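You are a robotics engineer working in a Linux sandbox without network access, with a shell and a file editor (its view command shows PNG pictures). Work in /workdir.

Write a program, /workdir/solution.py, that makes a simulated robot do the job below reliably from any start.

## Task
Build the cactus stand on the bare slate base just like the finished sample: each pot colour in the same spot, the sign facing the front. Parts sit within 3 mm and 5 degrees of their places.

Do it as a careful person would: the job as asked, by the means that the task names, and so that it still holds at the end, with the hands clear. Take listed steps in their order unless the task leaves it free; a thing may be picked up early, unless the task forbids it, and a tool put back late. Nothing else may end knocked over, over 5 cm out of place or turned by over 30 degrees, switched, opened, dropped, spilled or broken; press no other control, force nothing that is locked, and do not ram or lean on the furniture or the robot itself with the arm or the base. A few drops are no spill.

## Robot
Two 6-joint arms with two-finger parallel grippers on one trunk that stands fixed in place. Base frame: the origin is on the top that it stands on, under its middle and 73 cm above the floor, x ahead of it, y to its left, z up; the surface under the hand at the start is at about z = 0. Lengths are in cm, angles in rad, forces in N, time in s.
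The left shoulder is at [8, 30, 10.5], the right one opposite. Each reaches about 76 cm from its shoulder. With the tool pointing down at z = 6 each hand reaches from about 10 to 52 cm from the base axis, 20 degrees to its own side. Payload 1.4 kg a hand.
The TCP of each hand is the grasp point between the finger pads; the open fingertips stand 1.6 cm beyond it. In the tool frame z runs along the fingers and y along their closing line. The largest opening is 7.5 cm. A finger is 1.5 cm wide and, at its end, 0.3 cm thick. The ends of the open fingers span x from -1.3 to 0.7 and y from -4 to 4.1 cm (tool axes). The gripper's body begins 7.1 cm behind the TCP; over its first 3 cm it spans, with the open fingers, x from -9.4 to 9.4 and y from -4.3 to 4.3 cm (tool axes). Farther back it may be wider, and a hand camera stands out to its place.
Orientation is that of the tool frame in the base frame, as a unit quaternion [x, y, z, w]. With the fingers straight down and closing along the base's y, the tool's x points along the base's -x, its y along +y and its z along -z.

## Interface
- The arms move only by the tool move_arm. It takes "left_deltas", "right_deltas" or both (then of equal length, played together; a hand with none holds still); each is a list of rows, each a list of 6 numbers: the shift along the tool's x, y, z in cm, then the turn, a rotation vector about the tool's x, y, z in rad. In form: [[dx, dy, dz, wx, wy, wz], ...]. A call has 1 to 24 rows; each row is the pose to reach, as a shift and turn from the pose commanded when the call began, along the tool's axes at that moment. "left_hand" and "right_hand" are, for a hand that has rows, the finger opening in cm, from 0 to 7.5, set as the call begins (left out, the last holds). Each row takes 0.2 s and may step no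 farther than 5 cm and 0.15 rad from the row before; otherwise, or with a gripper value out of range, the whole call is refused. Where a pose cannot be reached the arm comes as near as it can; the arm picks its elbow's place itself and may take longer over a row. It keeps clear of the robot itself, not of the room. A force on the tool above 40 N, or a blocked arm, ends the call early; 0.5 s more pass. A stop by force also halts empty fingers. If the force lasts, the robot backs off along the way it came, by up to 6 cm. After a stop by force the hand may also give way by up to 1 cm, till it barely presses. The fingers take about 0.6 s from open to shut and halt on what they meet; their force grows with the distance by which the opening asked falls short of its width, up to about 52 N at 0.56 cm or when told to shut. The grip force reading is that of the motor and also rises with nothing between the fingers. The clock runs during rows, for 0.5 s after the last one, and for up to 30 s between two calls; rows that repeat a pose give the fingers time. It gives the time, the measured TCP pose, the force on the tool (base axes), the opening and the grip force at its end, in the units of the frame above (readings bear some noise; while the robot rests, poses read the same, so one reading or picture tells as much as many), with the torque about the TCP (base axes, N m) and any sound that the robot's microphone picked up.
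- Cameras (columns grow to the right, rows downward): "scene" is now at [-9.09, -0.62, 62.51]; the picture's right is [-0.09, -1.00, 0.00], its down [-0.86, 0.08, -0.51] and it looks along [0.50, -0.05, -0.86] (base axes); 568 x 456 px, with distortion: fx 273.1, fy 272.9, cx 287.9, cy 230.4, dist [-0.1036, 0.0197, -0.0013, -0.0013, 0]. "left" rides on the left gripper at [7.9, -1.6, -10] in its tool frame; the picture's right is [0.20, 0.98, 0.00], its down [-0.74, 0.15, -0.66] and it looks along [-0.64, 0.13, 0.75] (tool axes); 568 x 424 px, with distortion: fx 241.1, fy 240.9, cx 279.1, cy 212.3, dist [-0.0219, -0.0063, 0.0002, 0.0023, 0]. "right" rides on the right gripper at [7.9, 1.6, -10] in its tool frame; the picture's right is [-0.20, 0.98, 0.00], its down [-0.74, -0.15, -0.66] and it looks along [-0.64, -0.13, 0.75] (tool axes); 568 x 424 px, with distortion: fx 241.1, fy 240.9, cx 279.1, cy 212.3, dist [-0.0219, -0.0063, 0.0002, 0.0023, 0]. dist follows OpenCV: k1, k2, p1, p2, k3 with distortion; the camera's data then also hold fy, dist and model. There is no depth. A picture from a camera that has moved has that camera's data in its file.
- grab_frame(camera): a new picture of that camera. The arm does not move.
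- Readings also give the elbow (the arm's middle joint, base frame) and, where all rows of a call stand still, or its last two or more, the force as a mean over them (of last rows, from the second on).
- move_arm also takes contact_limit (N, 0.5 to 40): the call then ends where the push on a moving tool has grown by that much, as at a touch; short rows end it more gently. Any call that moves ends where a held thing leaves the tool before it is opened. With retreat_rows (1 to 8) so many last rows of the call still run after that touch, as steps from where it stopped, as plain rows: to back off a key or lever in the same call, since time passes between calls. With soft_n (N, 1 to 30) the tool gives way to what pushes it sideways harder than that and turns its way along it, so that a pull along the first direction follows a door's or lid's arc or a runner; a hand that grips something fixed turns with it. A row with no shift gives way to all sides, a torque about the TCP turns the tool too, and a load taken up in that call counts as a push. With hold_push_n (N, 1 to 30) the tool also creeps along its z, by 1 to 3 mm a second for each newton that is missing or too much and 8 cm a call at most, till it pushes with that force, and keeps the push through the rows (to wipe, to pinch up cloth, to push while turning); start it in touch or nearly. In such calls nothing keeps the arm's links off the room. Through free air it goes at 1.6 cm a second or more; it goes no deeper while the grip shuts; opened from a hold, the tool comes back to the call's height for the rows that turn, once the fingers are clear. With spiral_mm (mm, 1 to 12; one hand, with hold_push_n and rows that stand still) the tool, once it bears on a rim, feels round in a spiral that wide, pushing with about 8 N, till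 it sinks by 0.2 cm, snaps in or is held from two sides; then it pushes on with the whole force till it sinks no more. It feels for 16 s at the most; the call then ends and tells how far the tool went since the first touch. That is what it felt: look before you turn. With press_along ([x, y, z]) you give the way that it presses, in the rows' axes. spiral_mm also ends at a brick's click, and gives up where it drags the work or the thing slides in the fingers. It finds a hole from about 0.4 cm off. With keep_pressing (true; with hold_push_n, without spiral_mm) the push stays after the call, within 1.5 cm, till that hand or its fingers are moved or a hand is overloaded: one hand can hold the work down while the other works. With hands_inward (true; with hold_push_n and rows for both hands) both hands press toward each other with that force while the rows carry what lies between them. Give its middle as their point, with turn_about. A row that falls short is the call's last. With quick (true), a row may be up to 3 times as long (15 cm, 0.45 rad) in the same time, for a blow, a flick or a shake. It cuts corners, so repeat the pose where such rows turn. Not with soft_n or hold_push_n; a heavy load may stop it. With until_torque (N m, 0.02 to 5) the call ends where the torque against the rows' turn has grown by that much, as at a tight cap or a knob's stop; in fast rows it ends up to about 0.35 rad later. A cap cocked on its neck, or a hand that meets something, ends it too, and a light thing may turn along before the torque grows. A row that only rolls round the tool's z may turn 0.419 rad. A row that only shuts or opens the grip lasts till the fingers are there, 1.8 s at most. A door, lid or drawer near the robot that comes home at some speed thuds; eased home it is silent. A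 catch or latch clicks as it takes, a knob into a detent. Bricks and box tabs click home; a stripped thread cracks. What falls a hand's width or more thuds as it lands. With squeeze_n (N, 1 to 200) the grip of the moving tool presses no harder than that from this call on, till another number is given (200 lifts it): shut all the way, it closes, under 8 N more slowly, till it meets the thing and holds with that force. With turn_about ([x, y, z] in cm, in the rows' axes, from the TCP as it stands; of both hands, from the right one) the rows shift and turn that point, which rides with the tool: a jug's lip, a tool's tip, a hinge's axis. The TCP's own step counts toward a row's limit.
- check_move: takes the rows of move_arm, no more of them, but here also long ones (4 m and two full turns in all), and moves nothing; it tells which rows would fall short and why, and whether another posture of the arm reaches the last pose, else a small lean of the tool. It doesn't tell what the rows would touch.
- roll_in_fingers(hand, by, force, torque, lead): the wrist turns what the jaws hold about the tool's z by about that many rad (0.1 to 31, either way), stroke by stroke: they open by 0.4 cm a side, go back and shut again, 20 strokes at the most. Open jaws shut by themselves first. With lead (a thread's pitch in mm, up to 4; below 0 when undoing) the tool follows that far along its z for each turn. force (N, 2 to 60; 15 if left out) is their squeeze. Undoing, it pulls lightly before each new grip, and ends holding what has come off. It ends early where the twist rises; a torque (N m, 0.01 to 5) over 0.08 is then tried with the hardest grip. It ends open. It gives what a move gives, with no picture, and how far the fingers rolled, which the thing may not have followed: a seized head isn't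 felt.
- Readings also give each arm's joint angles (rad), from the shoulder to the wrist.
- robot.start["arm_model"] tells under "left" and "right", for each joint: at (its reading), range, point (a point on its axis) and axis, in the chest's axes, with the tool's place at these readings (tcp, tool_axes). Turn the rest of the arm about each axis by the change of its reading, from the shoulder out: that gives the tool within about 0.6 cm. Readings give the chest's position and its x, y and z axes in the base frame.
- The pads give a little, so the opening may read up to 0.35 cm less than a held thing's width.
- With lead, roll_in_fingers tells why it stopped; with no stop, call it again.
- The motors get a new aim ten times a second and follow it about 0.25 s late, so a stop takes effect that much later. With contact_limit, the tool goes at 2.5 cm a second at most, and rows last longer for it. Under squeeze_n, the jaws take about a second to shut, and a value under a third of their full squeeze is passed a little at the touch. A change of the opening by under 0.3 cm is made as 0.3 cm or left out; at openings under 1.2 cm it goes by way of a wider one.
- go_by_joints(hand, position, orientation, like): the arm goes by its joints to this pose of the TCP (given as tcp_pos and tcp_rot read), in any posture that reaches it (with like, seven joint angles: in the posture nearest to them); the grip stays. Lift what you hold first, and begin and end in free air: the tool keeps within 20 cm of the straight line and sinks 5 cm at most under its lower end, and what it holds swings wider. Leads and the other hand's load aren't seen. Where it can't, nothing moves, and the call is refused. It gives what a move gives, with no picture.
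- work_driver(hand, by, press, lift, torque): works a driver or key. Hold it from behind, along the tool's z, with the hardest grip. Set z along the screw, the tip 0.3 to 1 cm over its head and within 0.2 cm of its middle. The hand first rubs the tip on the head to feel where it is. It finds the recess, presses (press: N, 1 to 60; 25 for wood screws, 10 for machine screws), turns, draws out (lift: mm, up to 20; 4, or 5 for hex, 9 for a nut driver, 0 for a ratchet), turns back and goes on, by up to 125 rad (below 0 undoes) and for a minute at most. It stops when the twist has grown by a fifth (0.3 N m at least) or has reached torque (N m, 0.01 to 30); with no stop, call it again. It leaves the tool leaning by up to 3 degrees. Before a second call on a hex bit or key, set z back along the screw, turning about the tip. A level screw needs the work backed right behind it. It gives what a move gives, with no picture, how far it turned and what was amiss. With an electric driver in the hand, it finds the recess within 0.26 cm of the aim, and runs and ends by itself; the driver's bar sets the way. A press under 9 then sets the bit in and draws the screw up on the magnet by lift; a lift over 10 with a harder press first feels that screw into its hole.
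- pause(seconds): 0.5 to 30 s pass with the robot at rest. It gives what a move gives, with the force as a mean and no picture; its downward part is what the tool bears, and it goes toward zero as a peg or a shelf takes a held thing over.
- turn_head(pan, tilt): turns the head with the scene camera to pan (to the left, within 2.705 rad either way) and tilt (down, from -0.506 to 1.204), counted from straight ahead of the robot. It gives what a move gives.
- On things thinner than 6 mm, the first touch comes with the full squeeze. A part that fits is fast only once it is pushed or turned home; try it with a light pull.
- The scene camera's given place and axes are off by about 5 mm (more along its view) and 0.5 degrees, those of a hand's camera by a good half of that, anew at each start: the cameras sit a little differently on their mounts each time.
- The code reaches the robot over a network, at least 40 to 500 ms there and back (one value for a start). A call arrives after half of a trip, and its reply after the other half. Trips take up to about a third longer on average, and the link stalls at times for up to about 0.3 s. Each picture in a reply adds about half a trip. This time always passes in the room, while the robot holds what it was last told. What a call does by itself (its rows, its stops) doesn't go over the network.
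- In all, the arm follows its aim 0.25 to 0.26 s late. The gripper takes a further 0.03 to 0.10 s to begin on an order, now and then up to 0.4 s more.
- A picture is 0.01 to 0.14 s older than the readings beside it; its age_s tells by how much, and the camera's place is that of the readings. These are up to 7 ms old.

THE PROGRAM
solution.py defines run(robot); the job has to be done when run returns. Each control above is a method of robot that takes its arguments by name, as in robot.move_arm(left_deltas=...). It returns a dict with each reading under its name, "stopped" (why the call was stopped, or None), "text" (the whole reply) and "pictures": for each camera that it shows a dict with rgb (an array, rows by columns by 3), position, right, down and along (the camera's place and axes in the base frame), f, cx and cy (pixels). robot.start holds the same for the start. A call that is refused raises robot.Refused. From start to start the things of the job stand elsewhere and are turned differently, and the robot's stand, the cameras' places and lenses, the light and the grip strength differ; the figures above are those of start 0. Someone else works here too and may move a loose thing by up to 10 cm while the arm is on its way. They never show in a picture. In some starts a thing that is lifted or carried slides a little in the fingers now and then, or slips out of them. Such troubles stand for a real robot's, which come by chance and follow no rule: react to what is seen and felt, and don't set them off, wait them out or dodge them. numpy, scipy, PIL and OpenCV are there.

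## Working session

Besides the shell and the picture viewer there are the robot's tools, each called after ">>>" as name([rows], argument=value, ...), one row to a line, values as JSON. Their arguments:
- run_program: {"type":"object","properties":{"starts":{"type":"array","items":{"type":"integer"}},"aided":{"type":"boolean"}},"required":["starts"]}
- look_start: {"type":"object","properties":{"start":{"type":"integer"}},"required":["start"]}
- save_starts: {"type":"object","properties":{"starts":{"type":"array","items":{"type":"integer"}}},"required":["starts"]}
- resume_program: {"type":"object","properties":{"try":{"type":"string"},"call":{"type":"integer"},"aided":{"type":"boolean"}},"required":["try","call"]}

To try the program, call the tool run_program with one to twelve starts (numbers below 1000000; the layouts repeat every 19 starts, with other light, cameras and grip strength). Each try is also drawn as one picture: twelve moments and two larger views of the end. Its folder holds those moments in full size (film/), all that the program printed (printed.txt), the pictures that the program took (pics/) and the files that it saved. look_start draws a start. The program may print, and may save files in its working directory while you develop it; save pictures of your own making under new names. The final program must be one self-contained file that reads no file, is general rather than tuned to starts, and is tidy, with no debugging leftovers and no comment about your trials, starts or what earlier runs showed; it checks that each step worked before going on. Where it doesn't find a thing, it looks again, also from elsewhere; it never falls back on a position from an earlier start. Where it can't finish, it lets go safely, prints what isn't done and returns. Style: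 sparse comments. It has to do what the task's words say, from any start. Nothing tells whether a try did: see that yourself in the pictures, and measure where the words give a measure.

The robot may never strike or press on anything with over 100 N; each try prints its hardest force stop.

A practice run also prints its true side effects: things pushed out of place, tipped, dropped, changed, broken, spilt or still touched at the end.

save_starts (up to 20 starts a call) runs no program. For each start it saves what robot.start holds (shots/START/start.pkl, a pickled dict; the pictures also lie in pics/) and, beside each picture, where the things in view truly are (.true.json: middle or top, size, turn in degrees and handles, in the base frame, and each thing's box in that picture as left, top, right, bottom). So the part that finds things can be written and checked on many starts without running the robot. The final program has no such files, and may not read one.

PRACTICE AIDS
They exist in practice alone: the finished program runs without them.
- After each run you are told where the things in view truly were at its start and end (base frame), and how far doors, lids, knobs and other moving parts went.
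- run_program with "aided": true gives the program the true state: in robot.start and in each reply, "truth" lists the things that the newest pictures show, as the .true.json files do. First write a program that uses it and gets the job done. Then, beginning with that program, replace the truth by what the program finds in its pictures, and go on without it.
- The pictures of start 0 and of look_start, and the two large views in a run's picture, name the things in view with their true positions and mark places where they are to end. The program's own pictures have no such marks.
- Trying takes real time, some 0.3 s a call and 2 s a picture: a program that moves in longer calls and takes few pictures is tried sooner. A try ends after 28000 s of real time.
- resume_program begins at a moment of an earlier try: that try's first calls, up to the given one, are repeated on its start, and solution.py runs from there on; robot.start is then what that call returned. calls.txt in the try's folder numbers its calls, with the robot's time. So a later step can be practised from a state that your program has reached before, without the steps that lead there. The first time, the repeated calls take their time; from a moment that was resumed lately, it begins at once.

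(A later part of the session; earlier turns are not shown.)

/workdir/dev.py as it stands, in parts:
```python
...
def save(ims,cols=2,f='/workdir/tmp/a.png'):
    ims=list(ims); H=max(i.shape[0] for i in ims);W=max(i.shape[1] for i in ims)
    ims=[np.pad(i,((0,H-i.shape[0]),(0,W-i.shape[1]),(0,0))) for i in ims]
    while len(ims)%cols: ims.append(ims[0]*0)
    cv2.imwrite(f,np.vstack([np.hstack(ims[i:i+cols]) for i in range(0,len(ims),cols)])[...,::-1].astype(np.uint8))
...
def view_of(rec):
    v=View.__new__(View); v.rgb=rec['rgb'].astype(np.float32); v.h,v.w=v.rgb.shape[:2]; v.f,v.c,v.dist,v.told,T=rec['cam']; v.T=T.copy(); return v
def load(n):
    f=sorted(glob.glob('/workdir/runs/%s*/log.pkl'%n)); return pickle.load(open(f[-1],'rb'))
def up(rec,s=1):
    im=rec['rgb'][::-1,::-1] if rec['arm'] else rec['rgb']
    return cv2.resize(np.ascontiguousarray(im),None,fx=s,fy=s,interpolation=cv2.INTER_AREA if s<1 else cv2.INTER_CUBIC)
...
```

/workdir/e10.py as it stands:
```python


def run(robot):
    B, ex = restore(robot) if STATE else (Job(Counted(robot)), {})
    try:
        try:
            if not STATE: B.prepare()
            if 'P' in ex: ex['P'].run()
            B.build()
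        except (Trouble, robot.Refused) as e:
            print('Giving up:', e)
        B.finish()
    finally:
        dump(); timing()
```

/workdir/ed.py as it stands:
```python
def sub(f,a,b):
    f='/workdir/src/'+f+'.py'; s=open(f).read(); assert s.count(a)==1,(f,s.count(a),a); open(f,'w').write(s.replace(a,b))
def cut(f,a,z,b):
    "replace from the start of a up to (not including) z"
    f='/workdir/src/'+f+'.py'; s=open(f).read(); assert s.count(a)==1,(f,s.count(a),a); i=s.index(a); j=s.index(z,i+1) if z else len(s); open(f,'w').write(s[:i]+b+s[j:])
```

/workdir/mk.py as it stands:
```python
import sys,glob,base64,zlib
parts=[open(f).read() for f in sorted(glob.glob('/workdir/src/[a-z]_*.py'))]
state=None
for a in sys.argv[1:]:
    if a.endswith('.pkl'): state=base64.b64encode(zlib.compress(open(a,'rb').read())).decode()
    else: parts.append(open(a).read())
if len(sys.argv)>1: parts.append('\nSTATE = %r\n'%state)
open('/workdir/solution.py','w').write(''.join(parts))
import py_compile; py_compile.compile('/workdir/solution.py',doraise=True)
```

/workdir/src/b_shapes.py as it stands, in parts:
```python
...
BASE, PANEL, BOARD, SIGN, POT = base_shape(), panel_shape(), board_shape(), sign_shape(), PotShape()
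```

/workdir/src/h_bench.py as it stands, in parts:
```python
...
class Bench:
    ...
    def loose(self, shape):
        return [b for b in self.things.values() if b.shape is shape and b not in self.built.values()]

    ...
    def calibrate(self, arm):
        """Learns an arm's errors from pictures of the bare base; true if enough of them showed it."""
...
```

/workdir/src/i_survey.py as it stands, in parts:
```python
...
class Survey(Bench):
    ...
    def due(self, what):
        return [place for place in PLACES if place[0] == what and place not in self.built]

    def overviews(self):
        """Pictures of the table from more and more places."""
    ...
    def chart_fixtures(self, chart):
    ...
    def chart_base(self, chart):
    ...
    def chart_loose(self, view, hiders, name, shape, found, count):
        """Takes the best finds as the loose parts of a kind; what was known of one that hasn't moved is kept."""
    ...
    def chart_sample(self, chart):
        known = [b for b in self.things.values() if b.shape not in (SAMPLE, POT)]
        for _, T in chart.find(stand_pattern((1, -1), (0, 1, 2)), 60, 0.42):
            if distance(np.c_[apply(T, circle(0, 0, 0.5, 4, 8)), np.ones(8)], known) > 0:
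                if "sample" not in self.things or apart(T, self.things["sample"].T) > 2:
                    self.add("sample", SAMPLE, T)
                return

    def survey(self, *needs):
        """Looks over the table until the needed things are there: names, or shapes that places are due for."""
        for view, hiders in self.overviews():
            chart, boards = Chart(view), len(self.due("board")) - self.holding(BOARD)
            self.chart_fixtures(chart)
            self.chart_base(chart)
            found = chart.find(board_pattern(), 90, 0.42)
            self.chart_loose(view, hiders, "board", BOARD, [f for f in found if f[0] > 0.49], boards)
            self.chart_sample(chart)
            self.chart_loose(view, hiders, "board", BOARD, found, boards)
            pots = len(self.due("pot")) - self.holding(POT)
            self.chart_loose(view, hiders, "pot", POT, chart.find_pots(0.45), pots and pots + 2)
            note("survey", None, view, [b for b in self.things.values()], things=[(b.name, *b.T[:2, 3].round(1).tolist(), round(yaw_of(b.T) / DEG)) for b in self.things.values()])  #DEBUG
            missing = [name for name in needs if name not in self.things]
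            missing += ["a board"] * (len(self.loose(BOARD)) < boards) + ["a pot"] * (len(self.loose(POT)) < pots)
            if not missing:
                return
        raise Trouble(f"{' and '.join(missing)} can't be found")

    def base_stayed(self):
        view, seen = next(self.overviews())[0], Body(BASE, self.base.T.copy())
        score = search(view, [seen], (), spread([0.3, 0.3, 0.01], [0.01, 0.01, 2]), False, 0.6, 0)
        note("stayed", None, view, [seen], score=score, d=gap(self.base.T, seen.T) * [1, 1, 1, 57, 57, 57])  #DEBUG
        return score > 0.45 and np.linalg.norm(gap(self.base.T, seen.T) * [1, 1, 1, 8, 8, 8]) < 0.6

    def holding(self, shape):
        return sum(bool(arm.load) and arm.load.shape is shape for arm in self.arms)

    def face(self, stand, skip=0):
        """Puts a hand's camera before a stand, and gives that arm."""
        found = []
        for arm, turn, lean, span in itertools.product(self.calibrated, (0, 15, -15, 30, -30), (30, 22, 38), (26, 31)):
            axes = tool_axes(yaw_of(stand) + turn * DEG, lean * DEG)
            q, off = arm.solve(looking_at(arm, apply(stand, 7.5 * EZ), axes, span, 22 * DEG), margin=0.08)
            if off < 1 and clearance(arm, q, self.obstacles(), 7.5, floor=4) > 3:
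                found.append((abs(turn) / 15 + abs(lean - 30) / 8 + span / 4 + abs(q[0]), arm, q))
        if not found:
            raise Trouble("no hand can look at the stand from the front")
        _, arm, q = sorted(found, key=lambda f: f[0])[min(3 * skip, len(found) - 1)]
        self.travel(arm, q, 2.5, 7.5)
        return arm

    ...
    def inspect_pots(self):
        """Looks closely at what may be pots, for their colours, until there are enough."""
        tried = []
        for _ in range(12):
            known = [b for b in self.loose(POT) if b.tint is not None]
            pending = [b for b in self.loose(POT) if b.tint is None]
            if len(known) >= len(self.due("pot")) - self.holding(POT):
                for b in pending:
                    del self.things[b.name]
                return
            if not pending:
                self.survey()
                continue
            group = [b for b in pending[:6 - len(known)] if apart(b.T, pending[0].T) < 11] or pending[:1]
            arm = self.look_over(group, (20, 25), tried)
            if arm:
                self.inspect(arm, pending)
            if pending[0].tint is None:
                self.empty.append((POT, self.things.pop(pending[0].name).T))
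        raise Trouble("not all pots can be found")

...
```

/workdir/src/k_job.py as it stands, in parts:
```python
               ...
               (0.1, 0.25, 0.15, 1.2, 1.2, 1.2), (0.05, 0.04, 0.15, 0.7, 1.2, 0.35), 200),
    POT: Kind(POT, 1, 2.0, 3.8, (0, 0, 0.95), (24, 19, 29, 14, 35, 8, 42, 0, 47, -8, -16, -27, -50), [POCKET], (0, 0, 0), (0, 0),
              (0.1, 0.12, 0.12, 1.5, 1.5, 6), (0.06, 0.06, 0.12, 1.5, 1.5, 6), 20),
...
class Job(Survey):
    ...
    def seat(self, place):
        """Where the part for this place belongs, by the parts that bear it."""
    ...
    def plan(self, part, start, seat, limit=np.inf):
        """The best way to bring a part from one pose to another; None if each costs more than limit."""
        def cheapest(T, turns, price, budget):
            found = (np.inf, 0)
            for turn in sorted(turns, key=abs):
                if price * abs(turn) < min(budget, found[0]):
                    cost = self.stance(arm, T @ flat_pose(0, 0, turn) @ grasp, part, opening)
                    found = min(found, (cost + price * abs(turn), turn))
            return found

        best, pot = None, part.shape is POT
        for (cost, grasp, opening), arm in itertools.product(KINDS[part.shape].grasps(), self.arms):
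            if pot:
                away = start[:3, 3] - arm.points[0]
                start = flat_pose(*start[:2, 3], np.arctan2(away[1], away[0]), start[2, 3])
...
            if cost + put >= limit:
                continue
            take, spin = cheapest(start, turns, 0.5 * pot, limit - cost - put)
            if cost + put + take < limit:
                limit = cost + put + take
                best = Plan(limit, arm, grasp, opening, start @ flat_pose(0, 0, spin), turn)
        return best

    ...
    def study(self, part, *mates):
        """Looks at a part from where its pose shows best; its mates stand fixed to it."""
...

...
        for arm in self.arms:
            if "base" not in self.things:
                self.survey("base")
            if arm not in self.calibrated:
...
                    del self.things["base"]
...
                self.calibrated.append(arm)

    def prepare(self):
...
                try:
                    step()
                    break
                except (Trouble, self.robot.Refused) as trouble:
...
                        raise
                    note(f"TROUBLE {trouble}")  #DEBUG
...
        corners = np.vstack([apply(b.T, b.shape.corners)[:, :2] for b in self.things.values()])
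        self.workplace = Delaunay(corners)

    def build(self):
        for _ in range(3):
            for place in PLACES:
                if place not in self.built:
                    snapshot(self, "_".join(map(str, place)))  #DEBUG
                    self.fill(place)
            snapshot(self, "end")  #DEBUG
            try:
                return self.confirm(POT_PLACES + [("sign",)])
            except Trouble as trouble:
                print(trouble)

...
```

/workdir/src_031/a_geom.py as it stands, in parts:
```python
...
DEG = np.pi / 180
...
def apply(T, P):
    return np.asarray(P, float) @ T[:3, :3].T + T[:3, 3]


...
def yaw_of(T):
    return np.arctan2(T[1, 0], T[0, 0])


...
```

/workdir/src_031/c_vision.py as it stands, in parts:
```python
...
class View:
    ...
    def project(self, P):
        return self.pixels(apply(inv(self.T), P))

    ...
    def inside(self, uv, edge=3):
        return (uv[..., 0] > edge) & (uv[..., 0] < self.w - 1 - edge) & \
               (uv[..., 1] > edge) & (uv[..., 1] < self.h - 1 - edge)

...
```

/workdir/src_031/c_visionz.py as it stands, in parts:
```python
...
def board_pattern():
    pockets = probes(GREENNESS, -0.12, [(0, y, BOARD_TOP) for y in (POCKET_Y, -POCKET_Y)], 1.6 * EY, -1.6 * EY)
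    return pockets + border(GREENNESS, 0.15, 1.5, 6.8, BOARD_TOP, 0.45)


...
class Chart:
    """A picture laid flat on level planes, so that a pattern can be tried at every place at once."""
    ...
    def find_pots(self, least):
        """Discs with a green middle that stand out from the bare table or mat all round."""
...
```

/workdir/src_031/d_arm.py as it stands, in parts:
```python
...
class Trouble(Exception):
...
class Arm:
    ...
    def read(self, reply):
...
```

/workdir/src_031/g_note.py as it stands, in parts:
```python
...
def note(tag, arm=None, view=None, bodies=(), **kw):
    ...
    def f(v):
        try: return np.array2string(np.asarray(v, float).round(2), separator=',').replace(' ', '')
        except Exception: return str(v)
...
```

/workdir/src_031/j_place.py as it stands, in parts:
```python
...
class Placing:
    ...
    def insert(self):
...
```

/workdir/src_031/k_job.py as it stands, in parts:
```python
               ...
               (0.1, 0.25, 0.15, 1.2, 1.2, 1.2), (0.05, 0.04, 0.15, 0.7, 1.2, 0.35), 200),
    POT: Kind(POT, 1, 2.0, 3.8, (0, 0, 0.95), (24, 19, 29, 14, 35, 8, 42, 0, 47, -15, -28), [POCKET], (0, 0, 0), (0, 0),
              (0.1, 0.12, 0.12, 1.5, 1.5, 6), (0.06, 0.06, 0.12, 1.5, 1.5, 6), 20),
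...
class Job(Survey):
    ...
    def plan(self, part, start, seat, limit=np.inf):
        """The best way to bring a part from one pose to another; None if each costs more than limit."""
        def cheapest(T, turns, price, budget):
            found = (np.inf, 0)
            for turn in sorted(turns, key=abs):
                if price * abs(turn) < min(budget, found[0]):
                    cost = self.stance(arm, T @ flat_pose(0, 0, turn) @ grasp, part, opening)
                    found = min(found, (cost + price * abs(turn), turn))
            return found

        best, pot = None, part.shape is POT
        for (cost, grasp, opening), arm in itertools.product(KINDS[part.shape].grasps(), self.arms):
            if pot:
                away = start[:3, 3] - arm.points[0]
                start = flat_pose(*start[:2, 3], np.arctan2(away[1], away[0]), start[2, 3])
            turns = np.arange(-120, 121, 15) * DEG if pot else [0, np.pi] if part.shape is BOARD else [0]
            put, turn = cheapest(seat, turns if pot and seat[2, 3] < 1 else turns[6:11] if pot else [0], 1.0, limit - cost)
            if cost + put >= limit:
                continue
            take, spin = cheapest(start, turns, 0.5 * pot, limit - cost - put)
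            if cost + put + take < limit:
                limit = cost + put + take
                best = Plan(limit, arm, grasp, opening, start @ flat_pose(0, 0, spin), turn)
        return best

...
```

```bash
cd /workdir && cat > tmp/e3.py <<'EOF'
import sys; sys.path.insert(0,'/workdir')
from ed import *
sub('k_job','(24, 19, 29, 14, 35, 8, 42, 0, 47, -15, -28)','(24, 19, 29, 14, 35, 8, 42, 0, 47, -8, -16, -27, -50)')
sub('k_job','''            turns = np.arange(-120, 121, 15) * DEG if pot else [0, np.pi] if part.shape is BOARD else [0]
            put, turn = cheapest(seat, turns if pot and seat[2, 3] < 1 else turns[6:11] if pot else [0], 1.0, limit - cost)
''','''            turns = np.arange(-120, 121, 10) * DEG if pot else [0, np.pi] if part.shape is BOARD else [0]
            ends = [0] if not pot else turns[::2] if seat[2, 3] < 1 else np.arange(-30, 31, 15) * DEG
            put, turn = cheapest(seat, ends, 1.0, limit - cost)
''')
cut('k_job','''    def prepare(self):''','''    def build(self):''','''    def calibrate_arms(self):
        for arm in self.arms:
            if "base" not in self.things:
                self.survey("base")
            if arm not in self.calibrated:
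                if not (self.calibrate(arm) and self.base_stayed()):
                    del self.things["base"]
                    raise Trouble(f"the {arm.name} hand's camera doesn't find the base where it was")
                self.calibrated.append(arm)

    def prepare(self):
        for step in (self.clear_view, lambda: self.survey("base", "rack", "holder", "sample", pots=False),
                     self.calibrate_arms, self.read_sample, self.inspect_pots, lambda: self.study(*self.racked)):
            for left in (3, 2, 1, 0):
                try:
                    step()
                    break
                except (Trouble, self.robot.Refused) as trouble:
                    if not left:
                        raise
                    note(f"TROUBLE {trouble}")  #DEBUG
                    print(f"Trying again: {trouble}")
        corners = np.vstack([apply(b.T, b.shape.corners)[:, :2] for b in self.things.values()])
        self.workplace = Delaunay(corners)

''')
EOF
python tmp/e3.py; grep -n "self.survey(" src/*.py
```

```text
src/i_survey.py:169:            self.survey("sample")
src/i_survey.py:183:                self.survey()
src/k_job.py:402:        self.survey("base")
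src/k_job.py:426:                self.survey("base")
src/k_job.py:434:        for step in (self.clear_view, lambda: self.survey("base", "rack", "holder", "sample", pots=False),
```

```bash
cd /workdir && cat > tmp/e4.py <<'EOF'
import sys; sys.path.insert(0,'/workdir')
from ed import *
cut('i_survey','''    def survey(self, *needs):''','''    def base_stayed''','''    def lacking(self, shape):
        """How many loose parts of a shape there should be."""
        held = sum(bool(arm.load) and arm.load.shape is shape for arm in self.arms)
        return len(self.due("pot" if shape is POT else "board")) - held

    def missing(self, needs):
        short = {name: len(self.loose(shape)) < self.lacking(shape) for name, shape in (("boards", BOARD), ("pots", POT))}
        return [name for name in needs if short.get(name, name not in self.things)]

    def survey(self, *needs):
        """Looks over the table until the needed things are found."""
        for view, hiders in self.overviews():
            chart, boards, pots = Chart(view), self.lacking(BOARD), self.lacking(POT)
            self.chart_fixtures(chart)
            self.chart_base(chart)
            found = chart.find(board_pattern(), 90, 0.42)
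            self.chart_loose(view, hiders, "board", BOARD, [f for f in found if f[0] > 0.49], boards)
            self.chart_sample(chart)
            self.chart_loose(view, hiders, "board", BOARD, found, boards)
            self.chart_loose(view, hiders, "pot", POT, chart.find_pots(0.45), pots and pots + 2)
            note("survey", None, view, [b for b in self.things.values()], things=[(b.name, *b.T[:2, 3].round(1).tolist(), round(yaw_of(b.T) / DEG)) for b in self.things.values()])  #DEBUG
            if not self.missing(needs):
                return
        raise Trouble(f"the {' and the '.join(self.missing(needs))} can't be found")

    def find(self, *needs):
        if self.missing(needs):
            self.survey(*needs)

''')
cut('i_survey','''    def holding(self, shape):''','''    def face(''','')
sub('i_survey','''len(self.due("pot")) - self.holding(POT):''','''self.lacking(POT):''')
sub('i_survey','''                self.survey()
''','''                self.survey("pots")
''')
sub('k_job','''        self.survey("base")

    def fill''','''        self.survey("base", "boards", "pots")

    def fill''')
sub('k_job','''            if "base" not in self.things:
                self.survey("base")
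''','''            self.find("base")
''')
sub('k_job','''        for step in (self.clear_view, lambda: self.survey("base", "rack", "holder", "sample", pots=False),
                     self.calibrate_arms, self.read_sample, self.inspect_pots, lambda: self.study(*self.racked)):
''','''        for step in (self.clear_view, lambda: self.find("base", "rack", "sample"), self.calibrate_arms,
                     lambda: self.find("holder", "boards"), self.read_sample, self.inspect_pots,
                     lambda: self.study(*self.racked)):
''')
EOF
python tmp/e4.py; grep -n "holding" src/*.py; sed -i 's/lacking/count_due/g' src/i_survey.py
python mk.py x_dev.py e10.py; (python p1.py 17 4 8 > tmp/p1a.txt &  python p1.py 11 14 13 > tmp/p1b.txt; wait; cat tmp/p1a.txt tmp/p1b.txt); rm -rf src_032; cp -r src src_032
```

```text
17 81 bo[34. -2.] r 3.7/7/3.7|po[ 16. -26.] r 3.7/-8/3.8|po relay [ 13. -38.]| r 6.4/-50/3.8[ 24. -33.]
4 18 
8 23 po[ 12. -20.] l 5.8/35/3.8
11 77 po relay [ 14. -27.]| r 5.3/-16/3.8[ 33. -24.]
14 62 po relay [ 14. -28.]| r 4.3/-50/3.8[ 21. -24.]
13 33 po[ 17. -26.] l 3.3/29/3.8
```

```bash
cd /workdir && python - <<'EOF'
from ed import *
sub('k_job','-8, -16, -27, -50)','-8, -16, -27)')
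EOF
python mk.py x_dev.py e10.py; rm -rf src_032; cp -r src src_032
```

```text
(no output)
```

>>> run_program(starts=[112,113,125,128])

```text
start 112: the program ran to its end; ended at 1001 s after 869 calls; force stops 0; side effects: none; picture: runs/032_start112/film.png
truly, at the start (base frame, cm): bare slate base middle [27.8, -20.9, 0.8], turned -94.0 degrees; stepped side panel middle [44.8, -0.5, 7.2], turned -90.0 degrees; stepped side panel middle [44.8, -5.5, 7.2], turned -90.0 degrees; plant shelf board middle [9.9, 0.0, 0.4], turned 109.0 degrees; plant shelf board middle [26.8, 0.5, 0.4], turned -114.0 degrees; plant shelf board middle [34.4, -1.9, 0.4], turned -87.0 degrees; red-potted cactus middle [15.7, -25.6, 1.5], turned -109.0 degrees; yellow-potted cactus middle [26.9, -33.9, 1.7], turned -88.0 degrees; blue-potted cactus middle [33.2, -38.6, 1.5], turned 2.0 degrees; black-potted cactus middle [33.7, -32.9, 2.3], turned -49.0 degrees; white-potted cactus middle [30.3, -43.3, 2.0], turned -33.0 degrees; little shop sign middle [41.5, -17.5, 1.7], turned -90.0 degrees; seedling trough middle [41.3, 32.3, 1.1], turned -90.0 degrees; little potting table middle [47.3, 32.3, 2.5], turned -90.0 degrees; gold finial middle [41.6, 25.5, 1.3], turned 90.0 degrees; finished sample stand middle [46.8, -34.1, 7.5], turned -82.0 degrees
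truly, at the end (base frame, cm): bare slate base middle [27.8, -20.9, 0.8], turned -94.0 degrees; stepped side panel middle [28.7, -15.1, 7.5], turned -94.0 degrees; stepped side panel middle [28.0, -26.7, 7.5], turned -93.0 degrees; plant shelf board middle [24.4, -20.7, 4.0], turned 86.0 degrees; plant shelf board middle [30.8, -21.1, 8.8], turned -94.0 degrees; plant shelf board middle [27.6, -20.9, 6.4], turned -94.0 degrees; red-potted cactus middle [27.4, -23.3, 7.8], turned -36.0 degrees; pink-potted cactus middle [30.9, -18.7, 11.0], turned 131.0 degrees; yellow-potted cactus middle [24.2, -23.1, 5.6], turned -60.0 degrees; blue-potted cactus middle [24.5, -18.4, 5.4], turned 16.0 degrees; black-potted cactus middle [30.6, -23.5, 11.0], turned -55.0 degrees; white-potted cactus middle [27.7, -18.5, 8.3], turned -8.0 degrees; little shop sign middle [33.1, -21.2, 13.6], turned -94.0 degrees; green cactus kit middle [24.3, -53.0, 0.9], turned -88.0 degrees; orange crate kit middle [32.3, -53.0, 0.9], turned -88.0 degrees; brown mailer left inner wall middle [10.8, -61.6, 0.2], turned to 0.0 degrees (shut 90.0, open 0.0)
truly, parts that move: brown mailer left inner wall turns from 90 (shut) to 0 (open) degrees: 0 at the start, 0 to 0 on the way, 0 at the end; brown mailer left back ear turns from 90 (shut) to 0 (open) degrees: 0 at the start, 0 to 0 on the way, 0 at the end; brown mailer left lid wing turns from 90 (shut) to 0 (open) degrees: 0 at the start, 0 to 0 on the way, 0 at the end
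low right pot: the pot 9 doesn't go in
The stand is built.
wall 2005 cpu 292 {'go_by_joints': (2, 2), 'check_move': (214, 245), 'move_arm': (404, 1039), 'turn_head': (9, 12), 'grab_frame': (240, 410)}

start 113: the program ran to its end; ended at 861 s after 707 calls; force stops 0; side effects: none; picture: runs/032_start113/film.png
truly, at the start (base frame, cm): bare slate base middle [30.3, -8.9, 0.8], turned -88.0 degrees; stepped side panel middle [44.8, 9.5, 7.2], turned -90.0 degrees; stepped side panel middle [44.8, 4.5, 7.2], turned -90.0 degrees; plant shelf board middle [20.3, 12.1, 0.4], turned 40.0 degrees; plant shelf board middle [12.5, -2.0, 0.4], turned -123.0 degrees; plant shelf board middle [32.5, 8.1, 0.4], turned -98.0 degrees; red-potted cactus middle [22.9, -27.6, 1.5], turned -56.0 degrees; pink-potted cactus middle [13.8, -19.9, 2.3], turned -94.0 degrees; yellow-potted cactus middle [23.3, -23.0, 1.7], turned -146.0 degrees; blue-potted cactus middle [22.8, -31.9, 1.5], turned -94.0 degrees; black-potted cactus middle [20.4, -16.9, 2.3], turned 47.0 degrees; white-potted cactus middle [33.5, -29.7, 2.0], turned -49.0 degrees; little shop sign middle [41.5, -7.5, 1.7], turned -90.0 degrees; white eaves frame middle [42.3, 25.5, 0.4], turned -90.0 degrees; finished sample stand middle [46.1, -25.6, 7.5], turned -83.0 degrees; gold finial middle [41.6, 35.5, 1.3], turned 90.0 degrees
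truly, at the end (base frame, cm): bare slate base middle [30.3, -8.9, 0.8], turned -88.0 degrees; stepped side panel middle [30.7, -3.1, 7.5], turned -88.0 degrees; stepped side panel middle [31.1, -14.6, 7.5], turned -88.0 degrees; plant shelf board middle [30.1, -8.9, 6.4], turned 92.0 degrees; plant shelf board middle [33.3, -8.8, 8.8], turned -88.0 degrees; plant shelf board middle [26.9, -9.0, 4.0], turned -88.0 degrees; red-potted cactus middle [30.2, -11.3, 7.8], turned -111.0 degrees; pink-potted cactus middle [33.2, -6.4, 11.0], turned 92.0 degrees; yellow-potted cactus middle [27.0, -11.4, 5.6], turned -136.0 degrees; blue-potted cactus middle [26.8, -6.7, 5.4], turned -53.0 degrees; black-potted cactus middle [33.4, -11.2, 11.0], turned 27.0 degrees; white-potted cactus middle [30.0, -6.5, 8.3], turned -47.0 degrees; little shop sign middle [35.7, -8.7, 13.6], turned -88.0 degrees; green cactus kit middle [24.3, -43.0, 0.9], turned -88.0 degrees; brick plinth middle [29.5, 42.0, 1.0], turned -90.0 degrees; orange crate kit middle [32.3, -43.0, 0.9], turned -88.0 degrees
truly, parts that move: brown mailer left lid wing turns from 90 (shut) to 0 (open) degrees: 0 at the start, 0 to 0 on the way, 0 at the end
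low board: the board 5 isn't where it was
The stand is built.
wall 1624 cpu 184 {'go_by_joints': (2, 2), 'check_move': (168, 177), 'move_arm': (337, 900), 'turn_head': (4, 4), 'grab_frame': (196, 353)}

start 125: the program ran to its end; ended at 1122 s after 744 calls; force stops 0; side effects: none; picture: runs/032_start125/film.png
truly, at the start (base frame, cm): bare slate base middle [31.5, -10.8, 0.8], turned -84.0 degrees; stepped side panel middle [44.8, 9.5, 7.2], turned -90.0 degrees; stepped side panel middle [44.8, 4.5, 7.2], turned -90.0 degrees; plant shelf board middle [25.7, 6.2, 0.4], turned 61.0 degrees; plant shelf board middle [35.0, 9.6, 0.4], turned 94.0 degrees; plant shelf board middle [12.7, -2.7, 0.4], turned 127.0 degrees; red-potted cactus middle [12.5, -14.1, 1.5], turned 113.0 degrees; pink-potted cactus middle [14.0, -27.1, 2.3], turned -71.0 degrees; yellow-potted cactus middle [17.0, -22.7, 1.7], turned -82.0 degrees; blue-potted cactus middle [41.9, -22.9, 1.5], turned -78.0 degrees; black-potted cactus middle [43.1, -18.7, 2.3], turned -22.0 degrees; white-potted cactus middle [23.2, -30.6, 2.0], turned -6.0 degrees; little shop sign middle [41.5, -7.5, 1.7], turned -90.0 degrees; white eaves frame middle [42.3, 25.5, 0.4], turned -90.0 degrees; gold finial middle [41.6, 35.5, 1.3], turned 90.0 degrees; finished sample stand middle [46.0, -36.2, 7.5], turned -109.0 degrees
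truly, at the end (base frame, cm): bare slate base middle [31.5, -10.8, 0.8], turned -84.0 degrees; stepped side panel middle [31.5, -4.9, 7.5], turned -84.0 degrees; stepped side panel middle [32.7, -16.5, 7.5], turned -84.0 degrees; plant shelf board middle [34.5, -10.5, 8.8], turned 95.0 degrees; plant shelf board middle [28.2, -11.1, 4.0], turned 96.0 degrees; plant shelf board middle [31.4, -10.8, 6.4], turned 95.0 degrees; red-potted cactus middle [31.6, -13.1, 7.8], turned 90.0 degrees; pink-potted cactus middle [34.3, -8.1, 11.0], turned -51.0 degrees; yellow-potted cactus middle [28.4, -13.4, 5.6], turned -6.0 degrees; blue-potted cactus middle [27.9, -8.7, 5.4], turned -85.0 degrees; black-potted cactus middle [34.6, -11.5, 10.5], turned -63.0 degrees; white-potted cactus middle [31.1, -8.3, 8.3], turned 39.0 degrees; little shop sign middle [36.9, -10.2, 13.6], turned -84.0 degrees; green cactus kit middle [24.3, -43.0, 0.9], turned -88.0 degrees; brick plinth middle [29.5, 42.0, 1.0], turned -90.0 degrees; orange crate kit middle [32.3, -43.0, 0.9], turned -88.0 degrees
truly, parts that move: brown mailer left lid wing turns from 90 (shut) to 0 (open) degrees: 0 at the start, 0 to 0 on the way, 0 at the end; brown mailer left inner wall turns from 90 (shut) to 0 (open) degrees: 0 at the start, 0 to 0 on the way, 0 at the end
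The stand is built.
wall 1968 cpu 223 {'go_by_joints': (2, 2), 'check_move': (178, 266), 'move_arm': (370, 1051), 'turn_head': (3, 3), 'grab_frame': (191, 420)}

start 128: the program ran to its end; ended at 825 s after 652 calls; force stops 0; side effects: none; picture: runs/032_start128/film.png
truly, at the start (base frame, cm): bare slate base middle [27.3, -10.6, 0.8], turned -101.0 degrees; stepped side panel middle [44.8, 9.5, 7.2], turned -90.0 degrees; stepped side panel middle [44.8, 4.5, 7.2], turned -90.0 degrees; plant shelf board middle [23.7, 7.4, 0.4], turned -93.0 degrees; plant shelf board middle [33.1, 10.6, 0.4], turned -116.0 degrees; plant shelf board middle [11.1, 0.3, 0.4], turned -105.0 degrees; red-potted cactus middle [20.1, -23.0, 1.5], turned 109.0 degrees; pink-potted cactus middle [14.1, -28.3, 2.3], turned -59.0 degrees; yellow-potted cactus middle [27.8, -22.4, 1.7], turned -80.0 degrees; blue-potted cactus middle [38.6, -25.0, 1.5], turned -38.0 degrees; black-potted cactus middle [39.8, -19.6, 2.3], turned -81.0 degrees; white-potted cactus middle [40.3, -30.1, 2.0], turned -158.0 degrees; little shop sign middle [41.5, -7.5, 1.7], turned -90.0 degrees; white eaves frame middle [42.3, 25.5, 0.4], turned -90.0 degrees; gold finial middle [41.6, 35.5, 1.3], turned 90.0 degrees; glazed roof middle [27.3, 26.0, 3.2], turned -90.0 degrees
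truly, at the end (base frame, cm): bare slate base middle [27.3, -10.6, 0.8], turned -101.0 degrees; stepped side panel middle [29.0, -5.0, 7.5], turned -101.0 degrees; stepped side panel middle [26.8, -16.4, 7.5], turned -101.0 degrees; plant shelf board middle [30.3, -11.2, 8.8], turned -101.0 degrees; plant shelf board middle [27.1, -10.6, 6.4], turned -101.0 degrees; plant shelf board middle [24.0, -10.0, 4.0], turned -101.0 degrees; red-potted cactus middle [26.6, -13.0, 7.8], turned 113.0 degrees; pink-potted cactus middle [30.7, -8.8, 11.0], turned 45.0 degrees; yellow-potted cactus middle [23.6, -12.4, 5.6], turned -139.0 degrees; blue-potted cactus middle [24.5, -7.6, 5.4], turned -57.0 degrees; black-potted cactus middle [29.8, -13.6, 11.0], turned -108.0 degrees; white-potted cactus middle [27.5, -8.2, 8.3], turned -170.0 degrees; little shop sign middle [32.6, -11.6, 13.6], turned -101.0 degrees; green cactus kit middle [24.3, -43.0, 0.9], turned -88.0 degrees; orange crate kit middle [32.3, -43.0, 0.9], turned -88.0 degrees; brown mailer left lid wing middle [28.3, -60.5, 0.2], turned to 0.0 degrees (shut 90.0, open 0.0)
truly, parts that move: brown mailer left lid wing turns from 90 (shut) to 0 (open) degrees: 0 at the start, 0 to 0 on the way, 0 at the end
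The stand is built.
wall 1535 cpu 178 {'go_by_joints': (2, 2), 'check_move': (165, 186), 'move_arm': (306, 837), 'turn_head': (3, 3), 'grab_frame': (176, 324)}
```

```bash
cd /workdir && grep -n -E "snapshot|placed|TROUBLE|BLOCKED|plan |relay" runs/032_start125/log.txt | cut -c1-160 | tail -48
```

```text
128:122 placed board 5 l ok=1. score=0.87 d=[0.01,-0.01,-0.02,-0.11,-0.04,0.02] n=245.
129:123 snapshot 239 board_1 
130:124 plan ('board', 1) board 3 r cost=0.32 lean=20. turn=0.
140:134 snapshot 270 hover 
161:155 placed board 3 r ok=1. score=0.88 d=[0.01,0.04,-0.05,0.27,-0.42,0.08] n=238.
162:156 snapshot 293 board_2 
163:157 plan ('board', 2) board 4 r cost=0.13 lean=14. turn=0.
173:167 snapshot 310 hover 
191:185 placed board 4 r ok=1. score=0.87 d=[0.01,0.03,-0.05,0.36,-0.22,0.01] n=232.
192:186 snapshot 334 pot_2_1 
194:188 relay pot 8 r cost=5.53 opening=3.8 z=[-0.28,0.,-0.96] to=[30.,-24.]
204:198 plan ('pot', 2, 1) pot 8 r cost=0.56 lean=24. turn=0.
215:209 snapshot 398 hover 
239:233 placed pot 8 r ok=1. score=0.8 d=[-0.05,-0.07,0.11,-0.08,-0.39,-0.] n=99.
240:234 snapshot 426 pot_2_-1 
241:235 plan ('pot', 2, -1) pot 6 r cost=0.84 lean=24. turn=0.
252:246 snapshot 451 hover 
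269:263 placed pot 6 r ok=1. score=0.85 d=[-0.04,-0.01,0.06,-0.22,-0.7,-0.] n=97.
270:264 snapshot 476 pot_1_1 
271:265 plan ('pot', 1, 1) pot 7 r cost=0.95 lean=24. turn=0.
282:276 snapshot 498 hover 
300:294 placed pot 7 r ok=1. score=0.8 d=[-0.05,0.01,0.11,-0.17,-0.61,0.] n=96.
301:295 snapshot 520 pot_1_-1 
302:296 plan ('pot', 1, -1) pot 9 r cost=0.92 lean=24. turn=0.
313:307 snapshot 542 hover 
331:325 placed pot 9 r ok=1. score=0.78 d=[-0.03,0.03,0.11,0.03,-0.94,-0.] n=97.
332:326 snapshot 563 pot_0_1 
333:327 plan ('pot', 0, 1) pot 10 r cost=0.58 lean=24. turn=0.
344:338 snapshot 584 hover 
361:355 placed pot 10 r ok=1. score=0.76 d=[-0.04,-0.01,-0.02,0.53,-0.14,-0.] n=102.
362:356 snapshot 604 pot_0_-1 
363:357 plan ('pot', 0, -1) pot 11 l cost=1.33 lean=24. turn=0.
374:368 snapshot 631 hover 
396:390 placed pot 11 l ok=1. score=0.95 d=[-0.03,0.04,0.09,-0.1,-1.1,0.] n=113.
397:391 snapshot 660 sign 
398:392 plan ('sign',) sign r cost=3.28 lean=38. turn=0.
409:403 snapshot 687 hover 
444:438 placed sign r ok=1. score=0.89 d=[-0.01,0.,0.03,0.18,-0.01,0.06] n=180.
445:439 snapshot 731 end 
447:441 placed pot 8 r ok=1. score=0.7 d=[-0.07,-0.02,-0.07,0.28,-0.34,0.] n=93.
448:442 placed pot 6 r ok=0. score=0.37 d=[0.11,0.07,0.01,-0.13,0.34,0.] n=95.
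449:443 placed pot 7 r ok=1. score=0.68 d=[-0.03,0.07,-0.01,-0.62,0.07,0.] n=87.
450:444 placed pot 9 r ok=1. score=0.74 d=[-0.04,-0.,-0.02,-0.17,-0.26,0.] n=92.
451:445 placed pot 10 r ok=1. score=0.62 d=[0.09,0.1,-0.04,-0.57,0.57,0.] n=84.
452:446 placed pot 11 r ok=1. score=0.74 d=[-0.01,0.03,-0.02,-0.42,-0.07,-0.] n=93.
453:447 placed sign r ok=1. score=0.87 d=[0.2,-0.,-0.14,0.36,-0.1,0.4] n=207.
455:449 placed pot 6 r ok=0. score=0.32 d=[0.09,-0.01,0.06,0.13,0.73,-0.] n=85.
457:451 placed pot 6 r ok=1. score=0.58 d=[0.1,0.02,-0.,-0.06,0.42,-0.] n=89.
```

```bash
cd /workdir && cat > t18.py <<'EOF'
exec(open('/workdir/dev.py').read())
L=load('032_start125')
idx=[i for i,r in enumerate(L) if r['tag']=='stand'][-2:]
ims=[up(L[i],1.5) for i in idx]
save(ims,2); print(idx)
EOF
python t18.py
```

```text
[448, 450]
```

View /workdir/tmp/a.png

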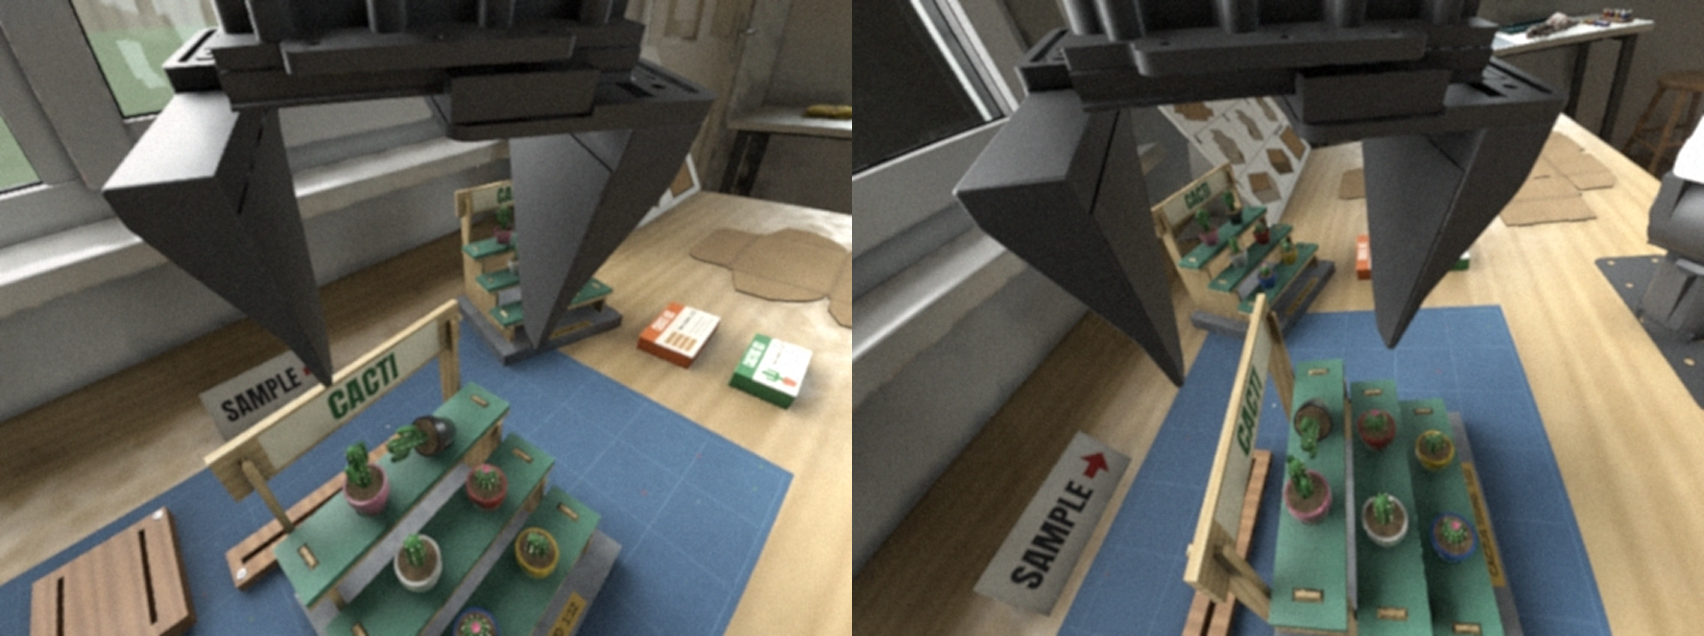

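```bash
cd /workdir && cat > t25.py <<'EOF'
exec(open('/workdir/dev.py').read())
L=load('032_start125')
P=np.array([34.75,-12.9,11.0]); ims=[]
Ts=[T for n,T,_,_,_ in L[263]['bodies']]; P=apply(Ts[0],[0,0,2.3])
for i in [263,294,325,355,369,375,381,390,393,394,396,398,401,402,405,406,410,420,430,437]:
    for j in range(i,i+3):
        if 'rgb' in L[j]: break
    r=L[j]
    if 'rgb' not in r: continue
    v=view_of(r); uv=v.project(P)
    if not v.inside(uv,0): continue
    im=cv2.getRectSubPix(r['rgb'],(110,110),tuple(map(float,uv)))[::-1,::-1]; im=cv2.resize(im,None,fx=2.4,fy=2.4,interpolation=cv2.INTER_CUBIC)
    cv2.putText(im,f"{j} {r['tag'][:9]} {r['arm'][0]}",(3,14),0,.5,(255,255,0),1); ims.append(im)
save(ims,6)
EOF
python t25.py; sed -n 398,445p runs/032_start125/log.txt | cut -c1-150
```

```text
392 plan ('sign',) sign r cost=3.28 lean=38. turn=0.
393 part sign r score=0.95 d=[0.02,-0.62,0.22,-0.14,-0.01,-1.28] n=141.
394 part sign r score=0.7 d=[-0.05,0.27,0.25,-0.66,0.44,0.67] n=169.
395 settle r k=1. e=[-0.02,-0.1,-0.07,-0.01,0.31,-0.06]
396 part sign r score=0.84 d=[0.11,-0.07,-0.25,0.87,-0.03,-0.58] n=133.
397 settle r k=1. e=[0.06,-0.04,0.08,1.28,-0.28,-0.58]
398 grip r w=0.29 e=[0.07,-0.01,0.08,1.28,-0.28,-0.58] f=[1.9,1.,0.2]
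399 load r score=0.7 loose=0.1 d=[-0.04,0.01,-0.01,0.17,-0.19,-0.48] n=111. w=0.29
400 load r score=0.54 loose=0.1 d=[-0.04,0.,-0.01,0.1,-0.04,-0.41] n=114. w=0.29
401 stand r score=0.76 d=[-0.07,0.51,0.1,0.65,0.33,0.22] sd=[0.05,0.06,0.06] lean=[-0.09,-0.08]
402 aside l score=0.88 s2=0.81 d=[0.,0.27,-0.07,0.48,0.01,0.05] sd=[0.02,0.07,0.03] n=205.
403 snapshot 687 hover 
404 load r score=0.62 loose=0.1 d=[-0.01,0.,-0.01,0.07,-0.12,-0.11] n=116. w=0.29
405 stand r score=0.79 d=[-0.18,-0.09,-0.08,-0.17,0.19,0.24] sd=[0.04,0.05,0.05] lean=[-0.08,-0.02]
406 aside l score=0.9 s2=0.81 d=[0.01,0.1,0.03,-0.46,-0.01,-0.04] sd=[0.02,0.06,0.03] n=200.
407 settle r k=0. e=[-0.08,-0.02,0.12,0.45,-0.01,-0.07]
408 settle r k=5. e=[-0.03,0.01,-0.09,0.22,0.19,0.17]
409 load r score=0.63 loose=0.1 d=[0.01,0.,0.,-0.05,-0.09,0.05] n=100. w=0.29
410 stand r score=0.82 d=[0.12,0.05,0.05,0.14,-0.18,-0.11] sd=[0.04,0.05,0.05] lean=[0.01,0.]
411 aside l score=0.92 s2=0.8 d=[0.,0.02,-0.03,0.11,-0.01,-0.03] sd=[0.02,0.06,0.03] n=201.
412 settle r k=0. e=[0.03,-0.01,0.01,0.3,-0.02,-0.15]
413 aligned r e=[-0.06,0.,2.39,-0.18,-0.38,0.15] f=[-1.,-0.4,1.2]
414 tap r e=[-0.13,-0.02,1.85,-0.44,0.47,0.23] f=[-1.2,-0.4,2.2]
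415 load r score=0.59 loose=0.1 d=[0.,-0.,0.,-0.,0.03,0.08] n=91. w=0.29
416 stand r score=0.84 d=[0.05,-0.02,-0.08,-0.05,-0.02,0.04] sd=[0.04,0.04,0.05] lean=[0.14,0.13]
417 aside l score=0.85 s2=0.79 d=[-0.,0.03,-0.04,-0.2,0.,-0.03] sd=[0.02,0.07,0.04] n=168.
418 settle r k=0. e=[0.17,-0.09,-0.01,-0.02,-0.09,-0.1]
419 settle r k=5. e=[-0.04,0.,0.04,0.3,0.15,0.45]
420 load r score=0.64 loose=0.1 d=[0.01,-0.,0.,-0.02,-0.03,0.09] n=95. w=0.29
421 stand r score=0.83 d=[0.02,-0.04,-0.04,0.02,-0.09,0.12] sd=[0.04,0.04,0.05] lean=[-0.01,0.21]
422 aside l score=0.85 s2=0.78 d=[-0.,-0.,0.02,-0.25,-0.01,-0.07] sd=[0.02,0.06,0.03] n=171.
423 settle r k=0. e=[-0.05,-0.05,-0.02,0.58,0.12,0.68]
424 settle r k=1. e=[0.05,-0.,0.,0.69,0.18,0.13]
425 load r score=0.62 loose=0.1 d=[0.01,-0.,-0.,0.01,-0.02,0.08] n=93. w=0.29
426 stand r score=0.78 d=[-0.,0.06,0.02,0.07,0.02,-0.34] sd=[0.04,0.04,0.05] lean=[0.21,0.36]
427 aside l score=0.85 s2=0.78 d=[-0.,-0.03,0.01,-0.18,-0.,0.01] sd=[0.02,0.07,0.04] n=163.
428 settle r k=0. e=[0.05,0.,0.02,0.93,0.19,-0.3]
429 settle r k=4. e=[0.02,-0.02,0.02,0.88,0.16,-0.1]
430 aligned r e=[-0.04,0.02,1.38,-0.77,-0.56,0.11] f=[0.8,0.7,1.6]
431 tap r e=[-0.04,0.01,1.08,-0.9,-0.07,0.11] f=[-0.6,-0.6,1.8]
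432 tap r e=[-0.08,-0.17,0.36,-1.73,1.04,0.08] f=[0.,-0.3,1.5]
433 load r score=0.65 loose=0.1 d=[0.,-0.,-0.,0.,-0.01,0.04] n=68. w=0.29
434 stand r score=0.72 d=[-0.09,-0.01,-0.12,-0.2,0.33,0.01] sd=[0.04,0.04,0.04] lean=[0.39,0.45]
435 aside l score=0.84 s2=0.79 d=[0.,0.05,-0.03,0.03,-0.01,-0.05] sd=[0.02,0.07,0.04] n=163.
436 press r e=[-0.01,0.17,0.11,-0.29,-0.03,0.21] f=[3.3,1.3,11.7]
437 stand r score=0.76 d=[0.4,0.17,0.16,0.28,-0.81,-0.] sd=[0.04,0.04,0.06] lean=[0.35,0.53]
438 placed sign r ok=1. score=0.89 d=[-0.01,0.,0.03,0.18,-0.01,0.06] n=180.
439 snapshot 731 end 
```

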